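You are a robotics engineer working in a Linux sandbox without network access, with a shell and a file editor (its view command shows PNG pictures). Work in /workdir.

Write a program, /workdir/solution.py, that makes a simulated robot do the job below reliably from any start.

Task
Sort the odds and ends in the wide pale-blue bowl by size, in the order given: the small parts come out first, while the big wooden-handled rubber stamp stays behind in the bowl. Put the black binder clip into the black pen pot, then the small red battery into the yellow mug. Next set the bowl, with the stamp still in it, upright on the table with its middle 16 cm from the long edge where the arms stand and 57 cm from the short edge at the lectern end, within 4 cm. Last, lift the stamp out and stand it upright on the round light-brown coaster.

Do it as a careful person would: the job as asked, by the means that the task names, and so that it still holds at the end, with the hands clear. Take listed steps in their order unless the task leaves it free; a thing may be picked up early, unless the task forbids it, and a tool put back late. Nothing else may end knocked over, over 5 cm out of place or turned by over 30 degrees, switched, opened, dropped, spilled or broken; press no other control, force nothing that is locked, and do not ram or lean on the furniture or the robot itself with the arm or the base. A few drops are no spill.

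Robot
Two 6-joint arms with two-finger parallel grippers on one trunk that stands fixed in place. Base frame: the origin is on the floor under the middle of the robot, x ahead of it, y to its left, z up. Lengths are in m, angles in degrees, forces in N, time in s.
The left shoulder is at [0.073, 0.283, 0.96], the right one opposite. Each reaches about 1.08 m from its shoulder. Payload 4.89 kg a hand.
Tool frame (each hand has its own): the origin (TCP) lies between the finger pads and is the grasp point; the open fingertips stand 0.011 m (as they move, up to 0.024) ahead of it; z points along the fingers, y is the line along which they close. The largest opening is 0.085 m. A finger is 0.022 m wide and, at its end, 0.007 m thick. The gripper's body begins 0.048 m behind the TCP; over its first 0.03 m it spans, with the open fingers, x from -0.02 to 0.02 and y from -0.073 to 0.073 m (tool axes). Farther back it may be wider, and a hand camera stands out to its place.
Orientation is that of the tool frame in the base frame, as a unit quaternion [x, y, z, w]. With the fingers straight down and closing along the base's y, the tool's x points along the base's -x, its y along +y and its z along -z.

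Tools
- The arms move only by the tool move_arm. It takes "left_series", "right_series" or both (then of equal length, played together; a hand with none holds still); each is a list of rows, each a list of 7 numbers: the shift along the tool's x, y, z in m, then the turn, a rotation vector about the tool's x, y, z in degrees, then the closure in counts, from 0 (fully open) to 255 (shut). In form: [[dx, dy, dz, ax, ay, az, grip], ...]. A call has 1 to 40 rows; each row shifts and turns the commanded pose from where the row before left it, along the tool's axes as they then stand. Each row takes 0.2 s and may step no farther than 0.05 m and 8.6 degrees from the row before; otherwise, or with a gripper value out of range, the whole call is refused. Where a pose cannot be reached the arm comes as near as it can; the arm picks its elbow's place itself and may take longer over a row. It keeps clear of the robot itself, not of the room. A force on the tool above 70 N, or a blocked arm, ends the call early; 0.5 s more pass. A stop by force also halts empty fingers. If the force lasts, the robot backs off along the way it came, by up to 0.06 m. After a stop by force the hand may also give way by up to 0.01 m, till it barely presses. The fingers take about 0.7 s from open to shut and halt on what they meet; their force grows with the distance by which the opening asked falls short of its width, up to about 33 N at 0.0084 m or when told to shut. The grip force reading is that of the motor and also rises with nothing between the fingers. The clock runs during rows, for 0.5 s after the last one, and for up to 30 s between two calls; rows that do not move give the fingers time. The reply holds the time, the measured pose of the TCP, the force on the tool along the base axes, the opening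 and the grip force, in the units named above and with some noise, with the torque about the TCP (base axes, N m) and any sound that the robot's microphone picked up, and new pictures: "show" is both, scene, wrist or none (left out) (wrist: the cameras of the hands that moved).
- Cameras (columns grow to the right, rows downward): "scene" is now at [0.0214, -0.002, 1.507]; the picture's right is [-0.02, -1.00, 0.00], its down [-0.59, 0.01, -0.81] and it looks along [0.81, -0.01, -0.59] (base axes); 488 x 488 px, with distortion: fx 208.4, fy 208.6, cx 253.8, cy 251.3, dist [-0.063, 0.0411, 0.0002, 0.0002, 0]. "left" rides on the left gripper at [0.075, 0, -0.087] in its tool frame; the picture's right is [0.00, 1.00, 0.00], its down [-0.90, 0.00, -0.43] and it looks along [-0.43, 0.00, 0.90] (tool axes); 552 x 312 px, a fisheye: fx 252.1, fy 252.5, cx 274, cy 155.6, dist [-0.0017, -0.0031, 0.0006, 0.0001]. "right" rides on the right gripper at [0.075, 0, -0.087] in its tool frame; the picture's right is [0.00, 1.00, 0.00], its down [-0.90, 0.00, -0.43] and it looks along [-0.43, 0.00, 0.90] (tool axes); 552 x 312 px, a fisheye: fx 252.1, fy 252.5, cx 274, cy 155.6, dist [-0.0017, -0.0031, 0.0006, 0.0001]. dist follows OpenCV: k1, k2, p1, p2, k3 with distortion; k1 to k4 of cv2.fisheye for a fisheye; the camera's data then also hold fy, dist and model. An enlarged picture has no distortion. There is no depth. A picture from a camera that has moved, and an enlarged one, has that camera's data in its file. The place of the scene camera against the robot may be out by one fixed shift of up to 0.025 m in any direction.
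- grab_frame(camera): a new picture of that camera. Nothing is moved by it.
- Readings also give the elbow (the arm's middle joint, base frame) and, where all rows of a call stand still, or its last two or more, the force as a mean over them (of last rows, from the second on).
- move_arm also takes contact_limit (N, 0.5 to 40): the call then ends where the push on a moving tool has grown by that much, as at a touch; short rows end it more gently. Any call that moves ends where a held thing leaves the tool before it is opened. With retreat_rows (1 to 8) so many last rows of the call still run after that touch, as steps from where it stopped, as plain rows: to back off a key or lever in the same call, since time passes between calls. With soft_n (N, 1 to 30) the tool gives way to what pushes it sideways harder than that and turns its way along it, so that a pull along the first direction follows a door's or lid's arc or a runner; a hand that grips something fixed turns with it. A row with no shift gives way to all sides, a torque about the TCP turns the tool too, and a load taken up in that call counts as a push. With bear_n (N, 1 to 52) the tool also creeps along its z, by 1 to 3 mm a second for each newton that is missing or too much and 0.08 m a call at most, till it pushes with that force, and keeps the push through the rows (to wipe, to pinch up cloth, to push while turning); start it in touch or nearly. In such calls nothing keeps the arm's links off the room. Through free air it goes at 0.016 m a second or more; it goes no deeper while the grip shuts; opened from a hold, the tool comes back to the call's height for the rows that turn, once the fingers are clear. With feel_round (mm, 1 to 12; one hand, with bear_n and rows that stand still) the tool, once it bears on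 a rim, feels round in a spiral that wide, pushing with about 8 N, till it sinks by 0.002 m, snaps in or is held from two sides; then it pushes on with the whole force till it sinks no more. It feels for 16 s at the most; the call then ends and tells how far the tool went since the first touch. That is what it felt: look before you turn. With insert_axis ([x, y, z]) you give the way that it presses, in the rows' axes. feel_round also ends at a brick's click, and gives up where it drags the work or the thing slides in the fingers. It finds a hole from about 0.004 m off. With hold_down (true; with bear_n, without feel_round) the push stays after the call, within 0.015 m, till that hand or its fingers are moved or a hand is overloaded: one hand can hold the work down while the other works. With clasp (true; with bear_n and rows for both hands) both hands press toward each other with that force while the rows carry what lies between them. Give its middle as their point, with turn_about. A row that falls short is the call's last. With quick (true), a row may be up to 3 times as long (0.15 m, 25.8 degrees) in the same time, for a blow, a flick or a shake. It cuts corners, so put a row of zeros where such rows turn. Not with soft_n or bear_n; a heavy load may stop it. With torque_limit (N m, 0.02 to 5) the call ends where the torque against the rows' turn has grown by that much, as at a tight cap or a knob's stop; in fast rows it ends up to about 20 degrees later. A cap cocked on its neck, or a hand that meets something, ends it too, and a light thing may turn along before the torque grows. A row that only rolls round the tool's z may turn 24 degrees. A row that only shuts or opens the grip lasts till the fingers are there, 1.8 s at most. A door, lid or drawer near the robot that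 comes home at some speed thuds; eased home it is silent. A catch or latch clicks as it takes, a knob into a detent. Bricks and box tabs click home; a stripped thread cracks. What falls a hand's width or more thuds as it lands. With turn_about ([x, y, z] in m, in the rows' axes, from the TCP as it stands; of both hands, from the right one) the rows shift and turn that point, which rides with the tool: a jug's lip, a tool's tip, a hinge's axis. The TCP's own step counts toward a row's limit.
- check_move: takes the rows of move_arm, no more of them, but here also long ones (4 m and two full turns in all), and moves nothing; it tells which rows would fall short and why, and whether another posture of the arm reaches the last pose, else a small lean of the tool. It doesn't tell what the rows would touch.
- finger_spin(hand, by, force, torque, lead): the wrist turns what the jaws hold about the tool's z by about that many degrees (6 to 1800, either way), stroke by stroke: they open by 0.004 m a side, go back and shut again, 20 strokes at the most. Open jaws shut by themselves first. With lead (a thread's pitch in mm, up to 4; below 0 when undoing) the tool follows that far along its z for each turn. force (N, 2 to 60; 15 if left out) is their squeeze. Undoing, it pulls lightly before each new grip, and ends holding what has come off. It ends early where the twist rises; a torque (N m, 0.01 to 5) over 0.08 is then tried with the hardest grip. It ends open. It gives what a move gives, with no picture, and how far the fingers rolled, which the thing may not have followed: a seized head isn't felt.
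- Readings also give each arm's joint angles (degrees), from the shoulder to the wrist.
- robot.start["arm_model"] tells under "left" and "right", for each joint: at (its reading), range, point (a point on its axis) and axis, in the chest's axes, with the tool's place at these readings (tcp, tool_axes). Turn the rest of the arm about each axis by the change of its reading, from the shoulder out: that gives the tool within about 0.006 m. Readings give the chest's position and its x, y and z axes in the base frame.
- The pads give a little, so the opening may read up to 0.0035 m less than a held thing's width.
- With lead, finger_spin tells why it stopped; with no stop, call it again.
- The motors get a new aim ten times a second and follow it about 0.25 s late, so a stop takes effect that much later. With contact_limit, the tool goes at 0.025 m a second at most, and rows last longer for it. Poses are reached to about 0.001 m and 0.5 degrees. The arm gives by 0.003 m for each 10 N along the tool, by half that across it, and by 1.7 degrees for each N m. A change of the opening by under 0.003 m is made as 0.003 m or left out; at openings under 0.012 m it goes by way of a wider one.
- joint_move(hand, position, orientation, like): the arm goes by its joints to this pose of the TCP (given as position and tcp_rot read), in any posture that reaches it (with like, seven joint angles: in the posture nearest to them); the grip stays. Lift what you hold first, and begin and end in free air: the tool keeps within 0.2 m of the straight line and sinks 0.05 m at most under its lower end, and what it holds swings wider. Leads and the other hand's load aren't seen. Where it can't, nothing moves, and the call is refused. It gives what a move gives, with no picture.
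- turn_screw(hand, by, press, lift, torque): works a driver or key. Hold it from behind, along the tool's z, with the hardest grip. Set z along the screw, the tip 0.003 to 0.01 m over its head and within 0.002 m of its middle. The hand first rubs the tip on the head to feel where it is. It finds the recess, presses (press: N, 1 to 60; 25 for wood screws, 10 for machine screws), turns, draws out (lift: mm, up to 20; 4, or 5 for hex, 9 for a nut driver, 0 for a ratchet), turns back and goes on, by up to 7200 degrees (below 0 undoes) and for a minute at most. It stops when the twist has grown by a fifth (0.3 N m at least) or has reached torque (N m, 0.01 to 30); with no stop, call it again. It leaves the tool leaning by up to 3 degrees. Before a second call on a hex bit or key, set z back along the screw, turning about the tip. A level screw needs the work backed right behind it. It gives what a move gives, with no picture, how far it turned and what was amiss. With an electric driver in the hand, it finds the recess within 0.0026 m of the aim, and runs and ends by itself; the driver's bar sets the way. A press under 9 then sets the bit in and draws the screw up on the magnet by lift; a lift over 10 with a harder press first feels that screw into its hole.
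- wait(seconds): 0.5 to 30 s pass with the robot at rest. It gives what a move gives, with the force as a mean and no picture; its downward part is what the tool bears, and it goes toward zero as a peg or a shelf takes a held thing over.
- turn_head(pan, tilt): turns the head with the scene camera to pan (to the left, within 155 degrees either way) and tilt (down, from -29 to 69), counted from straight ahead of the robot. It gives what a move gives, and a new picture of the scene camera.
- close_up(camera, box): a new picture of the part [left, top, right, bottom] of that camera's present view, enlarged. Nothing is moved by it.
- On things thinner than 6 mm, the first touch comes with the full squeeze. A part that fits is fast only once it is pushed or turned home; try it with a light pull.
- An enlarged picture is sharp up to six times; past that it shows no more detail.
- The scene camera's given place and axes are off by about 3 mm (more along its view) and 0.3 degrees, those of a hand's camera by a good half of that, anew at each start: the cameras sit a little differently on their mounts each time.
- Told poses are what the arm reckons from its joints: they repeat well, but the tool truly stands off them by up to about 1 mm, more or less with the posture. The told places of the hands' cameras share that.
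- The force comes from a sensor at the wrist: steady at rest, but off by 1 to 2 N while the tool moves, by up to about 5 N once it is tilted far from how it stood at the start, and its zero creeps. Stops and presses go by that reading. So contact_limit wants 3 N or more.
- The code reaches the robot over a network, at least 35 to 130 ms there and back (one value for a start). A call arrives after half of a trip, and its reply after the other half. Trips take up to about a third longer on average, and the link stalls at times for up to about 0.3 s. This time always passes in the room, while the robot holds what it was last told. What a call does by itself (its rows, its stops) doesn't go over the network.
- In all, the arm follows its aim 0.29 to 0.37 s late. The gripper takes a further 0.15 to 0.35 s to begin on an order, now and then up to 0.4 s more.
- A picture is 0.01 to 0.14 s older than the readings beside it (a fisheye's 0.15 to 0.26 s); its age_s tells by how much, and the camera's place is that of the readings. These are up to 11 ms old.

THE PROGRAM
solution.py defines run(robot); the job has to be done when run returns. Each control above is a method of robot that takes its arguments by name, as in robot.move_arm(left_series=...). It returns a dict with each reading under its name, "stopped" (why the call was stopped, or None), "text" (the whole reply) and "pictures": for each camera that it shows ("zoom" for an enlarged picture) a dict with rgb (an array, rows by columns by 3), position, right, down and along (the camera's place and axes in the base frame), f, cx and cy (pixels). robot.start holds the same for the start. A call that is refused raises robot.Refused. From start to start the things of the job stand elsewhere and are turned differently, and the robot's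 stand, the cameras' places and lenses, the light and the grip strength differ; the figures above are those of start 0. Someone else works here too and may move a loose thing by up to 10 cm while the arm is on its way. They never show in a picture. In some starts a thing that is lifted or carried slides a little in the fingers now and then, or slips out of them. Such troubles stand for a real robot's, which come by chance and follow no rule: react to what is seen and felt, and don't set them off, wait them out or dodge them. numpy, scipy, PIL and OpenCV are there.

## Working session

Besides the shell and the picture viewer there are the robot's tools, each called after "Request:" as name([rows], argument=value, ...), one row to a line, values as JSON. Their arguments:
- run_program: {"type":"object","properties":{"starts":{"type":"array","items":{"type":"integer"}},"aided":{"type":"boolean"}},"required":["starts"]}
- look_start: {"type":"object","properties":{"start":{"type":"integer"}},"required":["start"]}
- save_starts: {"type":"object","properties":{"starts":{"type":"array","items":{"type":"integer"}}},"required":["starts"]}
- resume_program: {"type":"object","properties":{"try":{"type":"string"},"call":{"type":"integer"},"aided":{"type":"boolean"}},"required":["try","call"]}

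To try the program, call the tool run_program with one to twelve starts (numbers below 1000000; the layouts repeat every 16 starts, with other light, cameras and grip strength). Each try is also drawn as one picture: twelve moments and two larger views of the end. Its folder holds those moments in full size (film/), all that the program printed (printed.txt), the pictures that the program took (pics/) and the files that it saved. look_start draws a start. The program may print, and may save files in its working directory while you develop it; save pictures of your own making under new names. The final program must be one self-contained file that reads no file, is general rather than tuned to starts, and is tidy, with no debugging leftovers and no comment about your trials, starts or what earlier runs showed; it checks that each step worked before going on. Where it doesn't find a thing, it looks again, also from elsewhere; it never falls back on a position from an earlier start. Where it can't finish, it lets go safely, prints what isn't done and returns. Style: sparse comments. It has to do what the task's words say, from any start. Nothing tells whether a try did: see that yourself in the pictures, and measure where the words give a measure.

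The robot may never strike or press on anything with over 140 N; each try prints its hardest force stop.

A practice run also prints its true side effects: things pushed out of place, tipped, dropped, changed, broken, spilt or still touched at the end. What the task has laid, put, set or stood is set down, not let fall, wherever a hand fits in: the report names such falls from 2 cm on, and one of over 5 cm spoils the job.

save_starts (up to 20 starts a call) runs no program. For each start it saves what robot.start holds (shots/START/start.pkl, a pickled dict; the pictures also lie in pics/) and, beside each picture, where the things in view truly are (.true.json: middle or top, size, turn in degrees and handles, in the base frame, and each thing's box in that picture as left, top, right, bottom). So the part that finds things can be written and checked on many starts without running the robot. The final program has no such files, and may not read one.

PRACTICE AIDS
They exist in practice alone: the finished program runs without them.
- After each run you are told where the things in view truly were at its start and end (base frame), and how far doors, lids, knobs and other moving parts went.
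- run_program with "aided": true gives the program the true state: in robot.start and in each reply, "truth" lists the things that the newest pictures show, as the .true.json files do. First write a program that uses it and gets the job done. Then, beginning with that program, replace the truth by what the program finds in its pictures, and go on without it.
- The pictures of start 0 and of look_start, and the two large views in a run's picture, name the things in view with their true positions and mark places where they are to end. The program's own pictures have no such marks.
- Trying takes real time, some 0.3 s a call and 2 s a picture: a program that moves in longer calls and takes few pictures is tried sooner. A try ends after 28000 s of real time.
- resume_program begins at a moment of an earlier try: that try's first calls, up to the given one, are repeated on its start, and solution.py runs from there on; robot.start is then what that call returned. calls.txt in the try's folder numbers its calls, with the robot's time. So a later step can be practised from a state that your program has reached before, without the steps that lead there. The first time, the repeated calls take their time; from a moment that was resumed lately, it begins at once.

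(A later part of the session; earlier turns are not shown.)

```bash
cd /workdir && cat src/a_head.py src/c_vision.py
```

```text
"""Sort the odds and ends in the bowl: clip to the pen pot, battery to the mug,
bowl to its place on the table, stamp upright on the coaster."""
import copy
import itertools
from collections import namedtuple
from functools import cached_property

import cv2
import numpy as np
from scipy.spatial.transform import Rotation

MM = 0.001
TABLE_Z, TABLE_DEPTH = 0.75, 0.72
FROM_LONG_EDGE, FROM_SHORT_EDGE = 0.16, 0.57
X, Y, Z = np.eye(3)
DOWN = np.diag([-1.0, 1.0, -1.0])
SIDE = {"left": 1, "right": -1}
SHUT, WIDE_OPEN = 255, 0.0853
PARKING = np.array([0.42, 0.5, 1.1])
UPRIGHT = np.eye(3)
VESSELS = {"bowl", "pot", "mug"}
TARGET = {"clip": "pot", "battery": "mug", "bowl": "table", "stamp": "coaster"}

Pose = namedtuple("Pose", "p R")
Round = namedtuple("Round", "radius height inner foot floor")
ROUND = {
    "bowl": Round(0.0855, 0.064, 0.081, 0.068, 0.004),
    "pot": Round(0.041, 0.098, 0.037, 0.041, 0.004),
    "mug": Round(0.039, 0.095, 0.0345, 0.039, 0.007),
    "coaster": Round(0.050, 0.006, 0.0, 0.050, 0.006),
    "tall glass": Round(0.055, 0.160, 0.025, 0.055, 0.0),  # the glasses with a margin, as they are only to be avoided
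    "glass": Round(0.055, 0.130, 0.025, 0.055, 0.0),
}
# Rounded boxes (middle, half size of the core, radius) in mm, in each thing's own frame.
SOLID = {
    "clip": [((0, -7.5, 0), (14, 1, 6.2), 2), ((0, 2, 0), (14, 6, 4), 2), ((0, 25, 0), (5, 13, 0), 2)],
    "battery": [((0, 0, 0), (0, 19, 0), 7.2)],
    "stamp": [((0, 0, 8.5), (28, 12, 5.5), 3), ((0, 0, 30), (0, 0, 12), 8),
              ((0, 0, 47), (0, 0, 0), 11.5), ((0, 0, 61), (0, 0, 2), 15)],
}
HANDLE = (57, 0, 52), (11, 3, 24), 8  # the mug's
KNOB = np.array([0, 0, 0.062])
# The stamp's block: closing axis, width, and where (x, y, z in mm) the pads may take it.
BLOCK_FACES = [(0, 0.062, [0], [-4, 4], [9, 15]), (1, 0.030, [-19, 0, 19], [0], [9, 15]),
               (2, 0.017, [-22, 22], [-3, 3], [8.5])]
# ---------------------------------------------------------------- pictures

def ramp(x, zero, one):
    return np.clip((x - zero) / (one - zero), 0, 1)


def white_balance(rgb):
    """Gains that make the brightest unclipped parts of a wide view (glare, paper, walls) neutral."""
    pixels = cv2.GaussianBlur(rgb.astype(np.float32), (0, 0), 1.5).reshape(-1, 3)
    pixels = pixels[(pixels.max(1) < 245) & (pixels.min(1) > 10)]
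    bright = pixels[pixels.min(1) >= np.percentile(pixels.min(1), 93)]
    return np.clip(np.median(bright[:, [1]] / bright, 0), 0.85, 1.15)


def balanced(rgb, gains):
    unclipped = ramp(rgb.min(-1, keepdims=True).astype(np.float32), 250, 220)
    return np.minimum(rgb * (1 + unclipped * (gains - 1)), 255).astype(np.float32)


def speckle(rgb):
    """Fine texture, as of cork; the medians leave out edges."""
    blue = cv2.GaussianBlur(rgb[..., 2], (0, 0), 1.0).astype(np.uint8)
    plain = cv2.medianBlur(blue, 9)
    return cv2.blur(cv2.medianBlur(cv2.absdiff(blue, plain), 9).astype(np.float32), (5, 5)) / (plain + np.float32(20))


def colour_maps(rgb):
    r, g, b = np.moveaxis(cv2.GaussianBlur(rgb, (0, 0), 1.2) + 4, -1, 0)
    light, redness, warmth = (r + g + b) / 3, np.log(r / g), np.log(g / b)
    tan = ramp(g - b, 12, 26)
    cork = tan * ramp(warmth, 0.95, 0.65) * ramp(redness, 0.55, 0.35)
    dark = ramp(light, 175, 110) * ramp(redness, 0.3, 0.13)
    return {"floor": tan, "top": 1 - tan, "cork": cork, "wood": cork * ramp(speckle(rgb), 0.026, 0.013),
            "red": ramp(redness, 0.35, 0.65) * ramp(r, 45, 75),
            "yellow": ramp(warmth, 0.45, 0.8) * ramp(redness, 0.5, 0.3) * ramp(g, 35, 60),
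            "blue": ramp(light, 60, 110) * ramp(r - b, 26, 2),
            "pale": ramp(light, 85, 135) * ramp(r - b, 50, 26),
            "dark": dark, "black": dark * (0.6 + 0.4 * ramp(light, 105, 70))}


def edge_map(rgb):
    """Thin edges as vectors at twice their angle, so that clutter cancels when it is blurred."""
    image = np.log(cv2.GaussianBlur(rgb, (0, 0), 1.2) + 25)
    dx, dy = cv2.Sobel(image, -1, 1, 0, scale=1 / 8), cv2.Sobel(image, -1, 0, 1, scale=1 / 8)
    cos, sin = (dx * dx - dy * dy).mean(-1), (2 * dx * dy).mean(-1)
    power = np.hypot(cos, sin) + 1e-12
    normal = np.arctan2(sin, cos) / 2
    nx, ny = np.cos(normal), np.sin(normal)
    v, u = np.indices(power.shape, np.float32)
    crest = np.all([power >= cv2.remap(power, u + k * nx, v + k * ny, cv2.INTER_LINEAR) for k in (-1, 1)], 0)
    weight = crest * np.tanh(np.maximum(np.sqrt(power) - 0.003, 0) / 0.025) / np.maximum(np.abs(nx), np.abs(ny))
    return np.dstack([cos, sin]) * (-weight / power)[..., None]


class Picture:
    """An enlarged, and so undistorted, picture."""

    def __init__(self, data, gains):
        self.position, self.f = np.array(data["position"], float), data["f"]
        self.lens = np.array([[self.f, 0, data["cx"]], [0, self.f, data["cy"]], [0, 0, 1]]) @ np.array(
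            [data["right"], data["down"], data["along"]])
        self.hand = self.tool = None
        self.rgb = balanced(data["rgb"], gains)
        self.colours, self.edges, self.blurred = colour_maps(self.rgb), edge_map(self.rgb), {}
        self.free = np.ones(self.rgb.shape[:2], np.float32)

    def project(self, points):
        h = ((points - self.position) @ self.lens.T).astype(np.float32)
        return h[..., :2] / np.maximum(h[..., 2:], 0.01)

    def shows(self, points):
        pixels = self.project(points)
        return ((pixels > 0) & (pixels < self.free.shape[::-1])).all(-1)

    def limited(self, free):
        other = copy.copy(self)
        other.free, other.blurred = self.free * free, {}
        return other

    def masked(self, points, keep=False):
        """A copy in which what lies within the outline of these points is left out, or is all that is kept."""
        inside = np.zeros_like(self.free)
        cv2.fillConvexPoly(inside, cv2.convexHull(np.clip(self.project(points), -9999, 9999).astype(np.int32)), 1)
        return self.limited(inside if keep else 1 - inside)

    def behind(self, balls, margin=0.0):
        """A copy in which what these balls hide is left out."""
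        free = np.ones_like(self.free)
        for ball in balls:
            u, v, depth = self.lens @ (ball[:3] - self.position)
            if depth > 0.02:
                radius = self.f * (ball[3] + margin) * norm(ball[:3] - self.position) / depth ** 2
                cv2.circle(free, (int(u / depth), int(v / depth)), int(radius), 0, -1)
        return self.limited(free)

    def sample(self, kind, sigma, u, v):
        """Values of the blurred edges or of a colour at these pixels, and how free the view is there."""
        sigma = 2 ** (round(2 * np.log2(np.clip(sigma, 1, 32))) / 2)
        if (kind, sigma) not in self.blurred:
            if kind == "edges":
                field = cv2.GaussianBlur(self.edges * self.free[..., None], (0, 0), sigma) * np.float32(sigma * 2.5)
                field /= np.maximum(norm(field), 1)[..., None]
            else:
                field = cv2.GaussianBlur(self.colours[kind], (0, 0), sigma) * self.free
            self.blurred[kind, sigma] = np.dstack([field, self.free])
        return np.moveaxis(cv2.remap(self.blurred[kind, sigma], u, v, cv2.INTER_LINEAR), -1, 0)


# ---------------------------------------------------------------- what the things look like

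Lines = namedtuple("Lines", "at along left right kind")
Patch = namedtuple("Patch", "colour at normal")
# For full marks, the needed share of a thing's outline has to be in view, and plenty of its colour has to show.
Looks = namedtuple("Looks", "lines patches needed plenty", defaults=[0.5, 1.0])
SMOOTH, RIDGE, GROOVE, WIRE = range(4)


def strokes(starts, ends, left, right, kinds, step):
    counts = np.round(norm(ends - starts) / step + 0.3).astype(int)
    i = np.repeat(np.arange(len(counts)), counts)
    k = (np.arange(len(i)) - (np.cumsum(counts) - counts)[i] + 0.5) / counts[i]
    return Lines(starts[i] + k[:, None] * (ends - starts)[i], unit(ends - starts)[i], left[i], right[i], kinds[i])


def loft(section, profile, colours, step, axes=np.eye(3)):
    """A solid of scaled copies of the section, at the (scale, height) steps of the profile; all in mm."""
    section = np.array(section, float)
    rings = np.array([np.column_stack([section * scale, np.full(len(section), z)]) for scale, z in profile]) @ axes * MM
    ahead = np.roll(rings, -1, 1)
    normal = unit(np.cross(unit(ahead[1:] - rings[:-1]), unit(rings[1:] - ahead[:-1])))
    middle = (rings[1:] + rings[:-1] + ahead[1:] + ahead[:-1]) / 4
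    joins = [(rings[1:-1], ahead[1:-1], normal[:-1], normal[1:], middle[1:] - middle[:-1]),
             (rings[:-1], rings[1:], np.roll(normal, 1, 1), normal, middle - np.roll(middle, 1, 1))]
    starts, ends, left, right, across = (np.vstack([a.reshape(-1, 3) for a in both]) for both in zip(*joins))
    bend = angle(left, right)
    kinds = np.where(bend < 35, SMOOTH, np.where(dot(left, across) < 0, RIDGE, GROOVE))
    keep = (bend > 1) & ((kinds != SMOOTH) | (dot(left, across) < 0))
    patches = []
    for band, colour in enumerate(colours):
        if colour:
            low, high = (rings[band] + ahead[band]) / 2, (rings[band + 1] + ahead[band + 1]) / 2
            spots = strokes(low, high, normal[band], normal[band], np.zeros(len(low)), 2 * step * MM)
            patches.append(Patch(colour, spots.at, spots.left))
    return Looks(strokes(starts[keep], ends[keep], left[keep], right[keep], kinds[keep], step * MM), patches)


def wire(points, step):
    p = np.array(points) * MM
    return Looks(strokes(p[:-1], p[1:], 0 * p, 0 * p, np.full(len(p), WIRE), step * MM), [])


def joined(*parts):
    patches = [patch for part in parts for patch in part.patches]
    merged = [Patch(colour, *(np.vstack(a) for a in zip(*(p[1:] for p in patches if p.colour == colour))))
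              for colour in sorted({p.colour for p in patches})]
    return Looks(Lines(*(np.concatenate(a) for a in zip(*(part.lines for part in parts)))), merged)


def circle(n):
    return ring(1, 0, n)[:, :2]


LOOP = np.array([(11.4, 9.5, 0), (5.3, 14.5, 0), (6.3, 35.5, 0), (3, 39.3, 0)])  # one half of the clip's
EDGES = np.array([(0, -0.7, 0), (0, 0, 0), (0.5, 0, 0)])  # of the table, from its near corner at the lectern end


def table_corner():
    edges = wire(EDGES / MM, 8).lines
    inward, up = np.cross(edges.along, Z), np.tile(Z, (len(edges.at), 1))
    return Looks(edges, [Patch("top", edges.at + 0.012 * inward, up), Patch("floor", edges.at - 0.025 * inward, up)])


LOOKS = {
    "table": table_corner(),
    "bowl": joined(loft(circle(48), [(0, 0), (69, 0), (86, 63.5), (76.5, 33.75), (67, 4), (0, 4)],
                        [None, "blue", "blue"], 11)),
    "pot": joined(loft(circle(32), [(38.4, 94), (38.4, 90), (40.7, 90), (40.7, 98), (38.4, 98), (38.4, 94)],
                       [None, None, "dark"], 8),
                  loft(circle(32), [(0, 0), (41, 0), (41, 10.5), (38.7, 10.5), (38.7, 4), (0, 4)],
                       [None, "dark", None, None, "dark"], 8)),
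    "mug": joined(loft(circle(32), [(0, 0), (39, 0), (39.2, 95), (35.3, 95), (35.2, 75), (34.5, 6), (0, 6)],
                       [None, "yellow", None, "pale"], 8)),
    "coaster": joined(loft(circle(32), [(0, 0), (50, 0), (50, 6), (0, 6)], [None, None, "cork"], 10)),
    "glass": joined(loft(circle(32), [(0, 0), (29, 0), (31.5, 120), (0, 120)], [], 6)),
    "tall glass": joined(loft(circle(32), [(0, 0), (29, 0), (31.5, 150), (0, 150)], [], 6)),
    "stamp": joined(loft([(30.6, -14.6), (30.6, 14.6), (-30.6, 14.6), (-30.6, -14.6)],
                         [(0, 0), (0.93, 0), (1, 3.3), (1, 16.7), (0, 16.7)], ["red", "red", "wood", "wood"], 3),
                    loft(circle(16), [(8.9, 17), (7, 34), (15.5, 57), (14.7, 69), (5.5, 77), (0, 77)],
                         ["wood"] * 5, 4)),
    "battery": joined(loft(circle(16), [(0, -24.5), (6.9, -24.5), (6.9, 13), (6.9, 23.3), (0, 23.3)],
                           [None, "red"], 2, np.array([Z, X, Y]))),
    "clip": joined(loft([(-10.5, -8.1), (4.8, -6.5), (10, -0.7), (10, 0.7), (4.8, 6.5), (-10.5, 8.1)],
                        [(0, -15.8), (1, -15.8), (1, 15.8), (0, 15.8)], ["black"] * 3, 2, np.array([Y, Z, X])),
                   wire([*LOOP, *LOOP[::-1] * [-1, 1, 1]], 2))._replace(needed=0.8, plenty=0.7),
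}
```

```bash
cd /workdir && cat src/c_match.py src/e_eyes.py; cat t45.py
```

```text
# ---------------------------------------------------------------- matching

Fit = namedtuple("Fit", "pose outline colour")
SLIDES, RESTS, FLOATS, FREE = np.array([[1, 1, 0, 0, 0, 0], [1, 1, 0, 0, 0, 1], [1, 1, 1, 0, 0, 0], [1] * 6])


def match(looks, pictures, poses, blur, stride=1):
    """How well outline and colours, each from 0 to 1, agree with the pictures at each of these poses."""
    lines = Lines(*(a[::stride] for a in looks.lines))
    sums = np.zeros((1 + len(looks.patches), 3, len(poses.p)))
    for picture in pictures:
        eye = ((picture.position - poses.p)[:, None] @ poses.R)[:, 0]
        lens = (picture.lens @ poses.R).astype(np.float32)
        origin = ((poses.p - picture.position) @ picture.lens.T).astype(np.float32)
        sigma = blur * picture.f / np.median(norm(eye))

        def facing(at, normal):
            return eye @ normal.T > dot(at, normal)

        def imaged(vectors):
            return (lens.reshape(-1, 3) @ vectors.T.astype(np.float32)).reshape(len(lens), 3, -1).swapaxes(0, 1)

        def pixels(at):
            u, v, depth = imaged(at) + origin.T[..., None]
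            depth = np.maximum(depth, 0.01)
            return u / depth, v / depth

        left, right = facing(lines.at, lines.left), facing(lines.at, lines.right)
        shown = np.choose(lines.kind, [left != right, left | right, left & right, True])
        some = shown.any(0)
        u, v = pixels(lines.at[some])
        du, dv, dz = imaged(lines.along[some])
        du, dv = du - u * dz, dv - v * dz
        length = np.hypot(du, dv) + 1e-3
        cos, sin, free = picture.sample("edges", sigma, u, v)
        weight = shown[:, some] * length / picture.f
        agree = (cos * (du * du - dv * dv) + sin * 2 * du * dv) / length ** 2
        sums[0] += (weight * agree * free).sum(1), (weight * free).sum(1), weight.sum(1)
        for total, patch in zip(sums[1:], looks.patches):
            at, normal = patch.at[::stride], patch.normal[::stride]
            weight = np.maximum(eye @ normal.T - dot(at, normal), 0) / norm(eye)[:, None]
            value, free = picture.sample(patch.colour, sigma / 2, *pixels(at))
            total += (weight * value).sum(1), (weight * free).sum(1), weight.sum(1)
    outline = sums[0, 0] / np.maximum(sums[0, 1], looks.needed * sums[0, 2] + 1e-6)
    value, free, whole = sums[1:].sum(0)
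    return Fit(poses, outline, np.minimum(value / np.maximum(free, 0.5 * whole + 1e-6), looks.plenty))


def merit(fit):
    return fit.outline + fit.colour


def refine(looks, pictures, poses, step, freedom, finest=0.0004, possible=None):
    """Climbs from each of the poses, in steps that shrink with the blur; returns the best fit."""
    random, at = np.random.default_rng(0), looks.lines.at
    pivot = (at.min(0) + at.max(0)) / 2
    size, tries = norm(at - pivot).mean(), 10 * freedom.sum()
    while True:
        for reach in (0.7, 0.5, 0.35, 0.25)[:2 + freedom.sum() // 3]:
            n = len(poses.p)
            moves = random.normal(size=(n, tries, 6)) * freedom * step * reach * random.uniform(0.2, 1.3, (n, tries, 1))
            moves[:, 0] = 0
            turns = Rotation.from_rotvec(moves[..., 3:].reshape(-1, 3) / size).as_matrix()
            R = turns.reshape(n, tries, 3, 3) @ poses.R[:, None]
            p = (poses.p + poses.R @ pivot)[:, None] + moves[..., :3] - R @ pivot
            tried = Pose(p.reshape(-1, 3), R.reshape(-1, 3, 3))
            fits = match(looks, pictures, tried, 0.7 * step)
            score = merit(fits) + (possible(tried) if possible else 0)
            best = score.reshape(n, tries).argmax(1) + np.arange(n) * tries
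            poses = pick_out(tried, best)
        best = best[np.argsort(-score[best])]
        if step <= finest:
            return Fit(pick_out(tried, best[0]), fits.outline[best[0]], fits.colour[best[0]])
        poses, step = pick_out(tried, best[:max(2, 2 * n // 3)]), max(step / 2, finest)


def search(looks, pictures, poses, step, freedom, keep=8, **options):
    """Refines the likeliest of many poses that lie about a step apart."""
    stride = 1 + 2 * (len(looks.lines.at) // 200)
    score = np.concatenate([merit(match(looks, pictures, pick_out(poses, slice(i, i + 2000)), 0.7 * step, stride))
                            for i in range(0, len(poses.p), 2000)])
    likely = pick_out(poses, np.argsort(-score)[:60 * keep])
    chosen, left = [], np.ones(len(likely.p), bool)
    while left.any() and len(chosen) < keep:
        i = left.argmax()
        chosen.append(i)
        left &= (norm(likely.p - likely.p[i]) > 2.5 * step) | (np.abs(likely.R - likely.R[i]).max((1, 2)) > 0.45)
    return refine(looks, pictures, pick_out(likely, chosen), step, freedom, **options)


def spread(places, turns):
    return Pose(np.repeat(places, len(turns), 0), np.tile(turns, (len(places), 1, 1)))


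def disc(middle, radius, step):
    x, y = grid(*[np.arange(-radius, radius + step / 2, step)] * 2)
    return middle + np.column_stack([x, y, 0 * x])[np.hypot(x, y) <= radius]


def single(pose):
    return Pose(pose.p[None], pose.R[None])


def resting(name):
    """The ways in which a small thing lies still on a level floor."""
    tips = {"clip": [(X, -7), (X, 90)], "battery": [(X, 0)], "stamp": [(X, 0), (X, 90), (Y, 105)]}[name]
    return np.array([turn(Z, yaw) @ turn(*tip) for tip in tips for yaw in range(0, 360, 15)])


def any_way(name):
    axis, spins = {"clip": (Y, range(0, 180, 30)), "battery": (Y, [0]), "stamp": (Z, range(0, 180, 30))}[name]
    rise, yaw, spin = grid(range(-20, 81, 20) if name != "battery" else range(-80, 81, 20), range(0, 360, 20), spins)
    return swing(axis + 1e-3, leaning(rise + 90, yaw)) @ turn(axis, spin)


def lying(name, places, turns, lift=0.0):
    """Poses with the thing's middle over the places and its lowest point on them."""
    balls = thing_balls(name)
    middle = turns @ balls[:, :3].mean(0) * [1, 1, 0]
    offsets = (lift - lowest(Pose(0 * middle, turns), balls))[:, None] * Z - middle
    poses = spread(places, turns)
    return shifted(poses, np.tile(offsets, (len(places), 1)))


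def middle_of(name, pose):
    return apply(pose, thing_balls(name)[:, :3]).mean(0)


LEAST = {"table": (0.35, 0.65), "bowl": (0.28, 0.55), "pot": (0.38, 0.5), "mug": (0.25, 0.55), "coaster": (0.3, 0.7),
         "tall glass": (0.45, 0), "glass": (0.45, 0), "clip": (0.36, 0.42), "battery": (0.3, 0.3), "stamp": (0.2, 0.57)}


def credible(name, fit, share=1.0):
    return fit is not None and fit.outline >= share * LEAST[name][0] and fit.colour >= share * LEAST[name][1]


def fit_round(name, picture, middle, radius, allowed):
    places = disc(on_table(middle), radius, 0.008)
    places = places[picture.shows(places + ROUND[name].height / 2 * Z) & allowed(places)]
    return search(LOOKS[name], [picture], spread(places, UPRIGHT[None]), 0.008, SLIDES, 12) if len(places) else None


def handle_turn(picture, at):
    """The mug's turn, by the narrow yellow strip of its handle as seen from above."""
    yaws = np.arange(0, 360, 3.0)
    spots = picture.project(at + 0.078 * Z + heading(yaws)[:, None] * np.array([[0.05], [0.056], [0.062]]))
    yellow = picture.sample("yellow", 4, spots[..., 0], spots[..., 1])[0].mean(1)
    strip = sum(np.roll(yellow, k) for k in range(-3, 4))
    return turn(Z, yaws[np.argmax(strip - np.maximum(np.roll(strip, 7), np.roll(strip, -7)))])


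def fit_table(pictures, middle):
    poses = spread(disc(middle, 0.3, 0.015), turn(Z, np.arange(-12, 12.1, 2.0)))
    return search(LOOKS["table"], pictures, poses, 0.015, RESTS, finest=0.001)


def floor_spots(things, middle, radius, step):
    spots = disc(middle, radius, step)
    return np.column_stack([spots[:, :2], floor_under(things, spots)])


def spots_like(name, picture, things, middle, radius, allowed):
    """Up to three places in the open that are worth a closer look."""
    for vessel in things.keys() & VESSELS:
        picture = picture.masked(apply(things[vessel], LOOKS[vessel].lines.at))
    places = floor_spots(things, middle, radius, 0.007)
    places = places[picture.shows(places) & allowed(places)]
    for _ in range(3):
        if len(places):
            fit = search(LOOKS[name], [picture], lying(name, places, resting(name)), 0.005, RESTS, 24)
            spot = on_table(middle_of(name, fit.pose))
            places = places[apart(places, spot) > 0.05]
            if credible(name, fit, 0.75):
                yield spot


def fit_small(name, pictures, things, middle, radius):
    """The thing lying level on whatever is there, unless a leaning pose fits clearly better."""
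    balls, solid = thing_balls(name), without(things, name, "clip", "battery")
    corners = balls[np.unique(np.argmax(balls[:, :3] @ np.array(grid(*[(-1, 1)] * 3)), 0))]

    def possible(poses, farthest=1.0):
        room = clearance(poses, corners, solid)
        return (room > -0.004) & (room < farthest) & (lowest(poses, corners) > TABLE_Z - 0.004)

    def best_of(places, turns, step, freedom, farthest=1.0):
        poses = lying(name, places, turns)
        keep = possible(poses, farthest)
        poses = pick_out(poses, keep) if keep.any() else poses
        return search(LOOKS[name], pictures, poses, step, freedom, 12, possible=possible)

    level = best_of(floor_spots(things, middle, radius, 0.005), resting(name), 0.004, RESTS)
    near = floor_spots(things, middle_of(name, level.pose), 0.024, 0.008)
    fits = [best_of(np.vstack([near, near + 0.01 * Z]), any_way(name), 0.006, FREE)]
    if not credible(name, level, 1.3):
        fits.append(best_of(floor_spots(things, middle, radius, 0.008), any_way(name), 0.006, FREE, 0.004))
    better = [fit for fit in fits if merit(fit) > merit(level) + 0.1 and fit.outline > level.outline]
    return max(better, key=merit, default=level)
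# ---------------------------------------------------------------- the eyes

CAMERA_SLACK = 0.013


def camera_pose(view):
    return Pose(np.array(view["position"], float), np.column_stack([view["right"], view["down"], view["along"]]))


class Eyes:
    def __init__(self, robot, arms):
        self.robot, self.arms = robot, arms
        self.views = dict(robot.start["pictures"])
        self.mount = {hand: compose(inverse(arms.pose(hand)), camera_pose(self.views[hand])) for hand in SIDE}
        self.error = {hand: None for hand in SIDE}
        self.gains = {camera: white_balance(view["rgb"]) for camera, view in self.views.items()}

    def zoom(self, camera, where, target, radius):
        view = self.views[camera]
        size = np.array(view["rgb"].shape[1::-1])
        ray = (target - where.p) @ where.R
        spot = unit(ray[:2]) * np.radians(angle(ray, Z)) if camera in SIDE else ray[:2] / ray[2]
        middle = np.clip(view["f"] * spot + [view["cx"], view["cy"]], 20, size - 20)
        half = np.clip(view["f"] * radius / norm(ray), 46, 190)
        box = np.clip([middle - half, middle + half], 0, size)
        reply = self.robot.close_up(camera=camera, box=box.astype(int).ravel().tolist())
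        return Picture(reply["pictures"]["zoom"], self.gains[camera])

    def from_head(self, targets, radius):
        self.views["scene"] = self.robot.turn_head(pan=0, tilt=42)["pictures"]["scene"]
        return [self.zoom("scene", camera_pose(self.views["scene"]), target, radius) for target in targets]

    def from_hand(self, hand, target, radius, of_load=False):
        pose, balls = self.arms.pose(hand), hand_balls(self.arms.gap(hand)) if of_load else self.arms.balls(hand)
        picture = self.zoom(hand, compose(pose, self.mount[hand]), target, radius)
        picture = picture.behind(placed(pose, balls), 0.002)
        picture.hand, picture.tool = hand, pose.R
        if self.error[hand] is not None:
            picture.position += pose.R @ self.error[hand]
        return picture

    def fit_near(self, name, picture, pose, step=0.004):
        """Until it is calibrated, a camera may be nearer or farther than it is told to be."""
        freedom = FLOATS if self.error[picture.hand] is None else SLIDES
        fit = refine(LOOKS[name], [picture], single(pose), step, freedom,
                     possible=lambda poses: np.abs(poses.p[:, 2] - pose.p[2]) < CAMERA_SLACK)
        sight = middle_of(name, fit.pose) - picture.position
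        return fit._replace(pose=shifted(fit.pose, sight * (pose.p - fit.pose.p)[2] / sight[2]))

    def calibrate(self, hand, pictures, bowl):
        """Finds how far the camera sits off its told place, from views of the bowl with the hand turned round."""
        fits = [refine(LOOKS["bowl"], [picture], single(bowl), 0.008, FLOATS) for picture in pictures]
        system = np.vstack([np.hstack([-picture.tool, UPRIGHT[:, :2]]) for picture in pictures] + [0.2 * np.eye(3, 5)])
        seen = np.concatenate([fit.pose.p - bowl.p for fit in fits] + [np.zeros(3)])
        solution = np.linalg.lstsq(system, seen, rcond=None)[0]
        sound = norm(solution[:3]) < CAMERA_SLACK and norm(system @ solution - seen) < 0.004
        if sound and all(credible("bowl", fit) for fit in fits):
            self.error[hand] = solution[:3]
            for picture in pictures:
                picture.position += picture.tool @ solution[:3]
import glob,pickle,sys,numpy as np,data
from multiprocessing import Pool
from solution import *
def true_round(r,name):
    t=r['truth'][name]; return Pose(on_table(np.array(t['centre'])-(name=='mug')*.0185*heading(t['yaw'])),UPRIGHT)
def job(run):
    L=data.load(run); out=[]; G={c:white_balance(data.pic(L[0],c)['rgb']) for c in L[0]['pics']}; once={}
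    out.append((run[5:],0,'gains',*[G[c].round(3).tolist() for c in ('left','right','scene')]))
    for i,r in enumerate(L):
        if r['call']!='close_up': continue
        cam,tag=r['kw']['camera'],r['tag'].split(); items=[]
        if not tag: continue
        if cam=='scene': items=[('S-'+n,n,true_round(r,n),SLIDES) for n in ROUND if n in r['truth'] and 'glass' not in n]
        elif tag[0]=='find_round' and tag[-1] in r['truth']: items=[(tag[-1],tag[-1],true_round(r,tag[-1]),FLOATS)]
        elif tag[0]=='find_table':
            t=r['truth']['table']['top']; items=[('table','table',Pose(on_table(np.array(t)+[-.361,1.027,0]),UPRIGHT),RESTS)]
        elif tag[0] in('look_into_bowl','look_at') and i+1<len(L):
            for n in SOLID:
                b=L[i+1]['things'].get(n)
                if b and n in r['truth'] and (tag[0]=='look_into_bowl' or tag[-1]==n) and norm(middle_of(n,Pose(*b))-r['truth'][n]['centre'])<(0.03 if n=='stamp' else 0.016) and norm(np.array(data.pic(r)['position'])-b[0])<0.32 and (tag[0]=='look_at' or apart(b[0],true_round(r,'bowl').p)<.07): items.append((n,n,Pose(*b),FLOATS))
        key=(cam,*tag); once[key]=once.get(key,0)+1
        if not items or once[key]>3: continue
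        d=data.pic(r); ps=[Picture(d,np.ones(3)),Picture(d,G[cam])]
        for label,n,pose,fr in items:
            if n!='table' and not ps[0].shows(apply(pose,LOOKS[n].lines.at)).mean()>0.8: continue
            f=refine(LOOKS[n],[ps[1]],single(pose),0.008 if n in ROUND else 0.003,fr,0.001)
            a,b=[match(LOOKS[n],[p],single(f.pose),0.0007) for p in ps]
            out.append((run[5:],r['n'],label,round(float(a.outline[0]),2),round(float(b.outline[0]),2),round(float(a.colour[0]),2),round(float(b.colour[0]),2)))
    return out
if __name__=='__main__':
    runs={r.split('start')[1]:r for r in sorted(glob.glob('runs/0[23][0-9]_start*')) if glob.glob(r+'/log.pkl') and '030_' not in r}
    with Pool(2) as pool: R=[x for o in pool.map(job,list(runs.values())) for x in o]
    pickle.dump(R,open('/tmp/cs.pkl','wb'))
    S=np.array([r[5] for r in R if r[2]=='gains']); print('scene gains',S.mean(0),S.std(0),S.min(0),S.max(0))
    for label in sorted({r[2] for r in R}-{'gains'}):
        A=np.array([r[3:] for r in R if r[2]==label]); q=lambda k:np.percentile(A[:,k],[0,2,10,50]).round(2)
        print(label,len(A),'least',LEAST[label.replace('S-','')],'outline',q(1),'colour before',q(2),'after',q(3))
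```

```bash
cd /workdir && cat src/e_scout.py
```

```text
# ---------------------------------------------------------------- finding things

class Stuck(Exception):
    """The job cannot go on."""


STRAY = {"clip": 0.2, "battery": 0.65, "stamp": 0.4}  # how far from where it was last known a thing can have got


class Scout:
    """Keeps track of where things are, by taking the hands' cameras to them."""

    def __init__(self, robot, arms):
        self.arms, self.eyes = arms, Eyes(robot, arms)
        self.things, self.table, self.unseen = {}, None, set(SOLID)

    def obstacles(self, hand):
        load = self.arms.load[hand]
        return without(self.things, load.name, *self.within(load.name)) if load else self.things

    def is_in(self, name, vessel):
        return (name in self.things and vessel in self.things
                and apart(middle_of(name, self.things[name]), self.things[vessel].p) < ROUND[vessel].radius - 0.004)

    def within(self, vessel):
        return [name for name in SOLID if vessel in ROUND and self.is_in(name, vessel)]

    def put(self, name, pose):
        for inside in self.within(name):
            self.things[inside] = compose(compose(pose, inverse(self.things[name])), self.things[inside])
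        self.things[name] = pose

    def park(self, hand):
        return self.arms.travel(hand, Pose(PARKING * [1, SIDE[hand], 1], DOWN), self.obstacles(hand))

    def go(self, hand, pose, heights=(HEADROOM, 0.2), step=0.04):
        for other in SIDE.keys() - {hand}:
            self.park(other)
        return self.arms.travel(hand, pose, self.obstacles(hand), heights, step)

    def look(self, hand, target, distance, radius, **wishes):
        """A picture of the target by that hand, or by the other if it is out of reach and nothing is held."""
        for hand in [hand] if self.arms.load[hand] else sorted(SIDE, key=lambda other: other != hand):
            here, balls = self.arms.pose(hand), self.arms.balls(hand)
            pose = plan_view(hand, here, self.obstacles(hand), target, distance, balls, **wishes)
            if pose is not None:
                self.go(hand, pose)
                return self.eyes.from_hand(hand, target, radius)
        return None

    def look_again(self, first, target, radius, **wishes):
        other = self.look(first.hand, target, 0.22, radius, unlike=[unit(target - first.position)], **wishes)
        return [first, other] if other else [first]

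    def on_top(self, points, margin=0.0):
        x, y = np.moveaxis(apply(inverse(self.table), points)[..., :2], -1, 0)
        return (x > margin) & (x < TABLE_DEPTH - margin) & (y < -margin)

    def top_only(self, picture, place, radius):
        around = disc(on_table(place), radius, 0.01)
        return picture.masked(around[self.on_top(around, -0.005)], keep=True)

    def sweep(self, hand, first, reach=np.inf):
        """Wide views of the table, outward from the first place."""
        x, y = grid(np.arange(0.1, 0.6, 0.2), np.arange(-1.5, -0.05, 0.2))
        places = apply(self.table, np.column_stack([x, y, 0 * x]))
        places = places[apart(places, first) < reach + 0.08]
        for place in [on_table(first), *places[np.argsort(apart(places, first))]]:
            picture = self.look(hand if self.arms.load[hand] else nearer_hand(place), place, 0.34, 0.2)
            if picture:
                yield picture, place

    def survey(self):
        for hand in SIDE:
            self.park(hand)
        self.find_table()
        self.park("left")
        targets = [apply(self.table, np.array([[0.3, y, 0]]))[0] for y in (-0.35, -0.75, -1.15)]
        pictures = self.eyes.from_head(targets, 0.33)
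        for name in ("bowl", "mug", "pot", "coaster", "tall glass", "glass"):
            fits = [fit_round(name, picture, target, 0.4, self.on_top) for picture, target in zip(pictures, targets)]
            fits = [fit for fit in fits if credible(name, fit)]
            if fits:
                pose = self.things[name] = max(fits, key=merit).pose
                pictures = [picture.masked(apply(pose, LOOKS[name].lines.at * 1.08)) for picture in pictures]

    def find_table(self):
        """Measures the table's near corner at the lectern end, which is to the robot's left."""
        for xy in ((0.62, 0.76), (0.62, 0.6), (0.5, 0.9), (0.75, 0.9), (0.45, 0.65)):
            corner = self.look("left", on_table(xy), 0.42, 0.32)
            fit = fit_table([corner], on_table(xy)) if corner else None
            if credible("table", fit):
                edge = self.look("left", apply(fit.pose, np.array([[0.03, -FROM_SHORT_EDGE, 0]]))[0], 0.42, 0.32)
                pictures = [corner, edge] if edge else [corner]
                fit = refine(LOOKS["table"], pictures, single(fit.pose), 0.008, RESTS, 0.001)
                if credible("table", fit):
                    self.table = fit.pose
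                    return
        raise Stuck("the corner of the table is not to be seen")

    def notice(self, name, picture, middle, radius):
        picture = picture and self.clear_view(name, picture)
        fit = picture and fit_round(name, picture, middle, radius, self.on_top)
        if not fit:
            return False
        fit = self.eyes.fit_near(name, picture, fit.pose, 0.008)
        expected = name in self.things and apart(fit.pose.p, self.things[name].p) < 0.012
        seen = credible(name, fit, 0.75 if expected else 1.0)
        if seen:
            self.put(name, self.things.get(name, fit.pose)._replace(p=fit.pose.p))
        return seen

    def clear_view(self, name, picture):
        if name == "coaster":
            for other in self.things.keys() & VESSELS:
                picture = picture.masked(apply(self.things[other], LOOKS[other].lines.at))
        return picture

    def find_round(self, hand, name):
        """Returns a close picture from above, with the thing in its middle."""
        def close_look():
            for _ in range(3):
                aim = self.things[name].p
                picture = self.look(hand, aim + 0.6 * ROUND[name].height * Z, 0.22, ROUND[name].radius + 0.035)
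                if not self.notice(name, picture, aim, 0.11):
                    break
                at = self.things[name].p
                if apart(at, aim) < 0.025:
                    self.things[name] = Pose(at, handle_turn(picture, at) if name == "mug" else UPRIGHT)
                    return picture
            return None

        picture = close_look() if name in self.things else None
        if picture:
            return picture
        for wide, place in self.sweep(hand, self.things[name].p if name in self.things else self.arms.pose(hand).p):
            picture = self.notice(name, wide, place, 0.2) and close_look()
            if picture:
                return picture
        raise Stuck(f"the {name} is not to be seen")

    def look_into_bowl(self, hand, wanted, share=1.0):
        """Finds the bowl and, of the wanted things, those that are in it."""
        for _ in range(3):
            above = self.find_round(hand, "bowl")
            bowl, fresh = self.things["bowl"], self.eyes.error[above.hand] is None
            pictures = self.look_again(above, bowl.p + 0.03 * Z, 0.1, reverse=fresh)
            if fresh and len(pictures) == 2 and pictures[1].hand == above.hand:
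                self.eyes.calibrate(above.hand, pictures, bowl)
            fits = [self.eyes.fit_near("bowl", picture, bowl) for picture in pictures]
            if credible("bowl", fits[-1]) and apart(fits[0].pose.p, fits[-1].pose.p) < 0.008:
                break
        self.put("bowl", Pose(np.mean([fit.pose.p for fit in fits], 0), UPRIGHT))
        rim = self.things["bowl"].p + ring(ROUND["bowl"].inner, ROUND["bowl"].height, 24)
        inside, found = [picture.masked(rim, keep=True) for picture in pictures], []
        for name in sorted(wanted, reverse=True):
            fit = fit_small(name, pictures if name == "stamp" else inside, self.things, self.things["bowl"].p, 0.066)
            if credible(name, fit, share):
                self.things[name] = fit.pose
                self.unseen.discard(name)
                found.append(name)
                if name == "stamp":
                    inside = [picture.behind(placed(fit.pose, thing_balls(name)), 0.0015) for picture in inside]
        return found

    def look_into(self, hand, name, vessel):
        """Whether the thing is in the pot or the mug: it shows as sharp edges on the plain floor, or by its red."""
        picture, shape = self.find_round(hand, vessel), ROUND[vessel]
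        at = self.things[vessel].p
        mouth = picture.masked(at + ring(shape.inner - 0.003, shape.height, 24), keep=True)
        floor = mouth.masked(at + ring(shape.inner - 0.007, shape.floor, 24), keep=True)
        pixel = norm(at - picture.position) / picture.f / MM
        edges = floor.free[norm(picture.edges) > 0.85].sum() * pixel
        red = (mouth.free * picture.colours["red"]).sum() * pixel ** 2
        there = edges > 100 or (name == "battery" and red > 25)
        if there:
            self.things[name] = pick_out(lying(name, on_table(at, shape.floor)[None], UPRIGHT[None]), 0)
        return there

    def look_at(self, hand, name, place):
        """Whether the thing lies or stands in the open near this place."""
        for _ in range(2):
            above = self.look(hand, place + 0.02 * Z, 0.22, 0.085)
            if not above:
                break
            pictures = self.look_again(above, place + 0.02 * Z, 0.085)
            pictures = [self.top_only(picture, place, 0.16) for picture in pictures]
            fit = fit_small(name, pictures, self.things, place, 0.055)
            seen = on_table(middle_of(name, fit.pose))
            if credible(name, fit) and apart(seen, place) < 0.04:
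                self.things[name] = fit.pose
                return True
            if not credible(name, fit, 0.75) or apart(seen, place) < 0.02:
                break
            place = seen
        return False

    def look_at_load(self, hand):
        """Measures how far the held thing has slid down, which the fingers' opening does not tell."""
        load, here = self.arms.load[hand], self.arms.pose(hand)
        was = compose(here, load.held)
        picture = self.eyes.from_hand(hand, middle_of(load.name, was), 0.09, of_load=True)
        poses = spread(was.p - np.arange(0, 0.04, 0.003)[:, None] * Z, was.R[None])
        fit = search(LOOKS[load.name], [picture], poses, 0.004, FLOATS, 4,
                     possible=lambda tried: apart(tried.p, was.p) < 0.008)
        sag = was.p[2] - fit.pose.p[2]
        if credible(load.name, fit, 0.75) and sag > 0.005:
            self.arms.load[hand] = load._replace(held=compose(inverse(here), shifted(was, -sag * Z)))

    def find_small(self, hand, name):
        """Looks where the thing was last known to be, and from there outward."""
        if name not in self.things:
            self.things[name] = self.things.get("bowl", self.arms.pose(hand))
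        last = on_table(middle_of(name, self.things[name]))
        others = sorted({*self.within("bowl"), *self.unseen} - {name})

        def in_vessel(vessel):
            if vessel == "bowl":
                return name in self.look_into_bowl(hand, [name, *others])
            if vessel == "coaster":
                self.find_round(hand, vessel)
                return self.look_at(hand, name, self.things[vessel].p)
            return self.look_into(hand, name, vessel)

        def possible(points):
            return self.on_top(points) & (apart(points, last) < STRAY[name])

        homes = [vessel for vessel in (TARGET[name], "bowl") if vessel in self.things]
        near = [vessel for vessel in homes if apart(last, self.things[vessel].p) < ROUND[vessel].radius + 0.04]
        del self.things[name]
        if any(in_vessel(vessel) for vessel in near):
            return
        for n, (picture, place) in enumerate(self.sweep(hand, last, STRAY[name])):
            for spot in spots_like(name, self.top_only(picture, place, 0.28), self.things, place, 0.18, possible):
                if self.look_at(picture.hand, name, spot):
                    return
            if n == 0 and any(in_vessel(vessel) for vessel in homes):
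                return
        if not any(name in self.look_into_bowl(either, [name, *others], 0.75) for either in SIDE):
            raise Stuck(f"the {name} is not to be seen")
```

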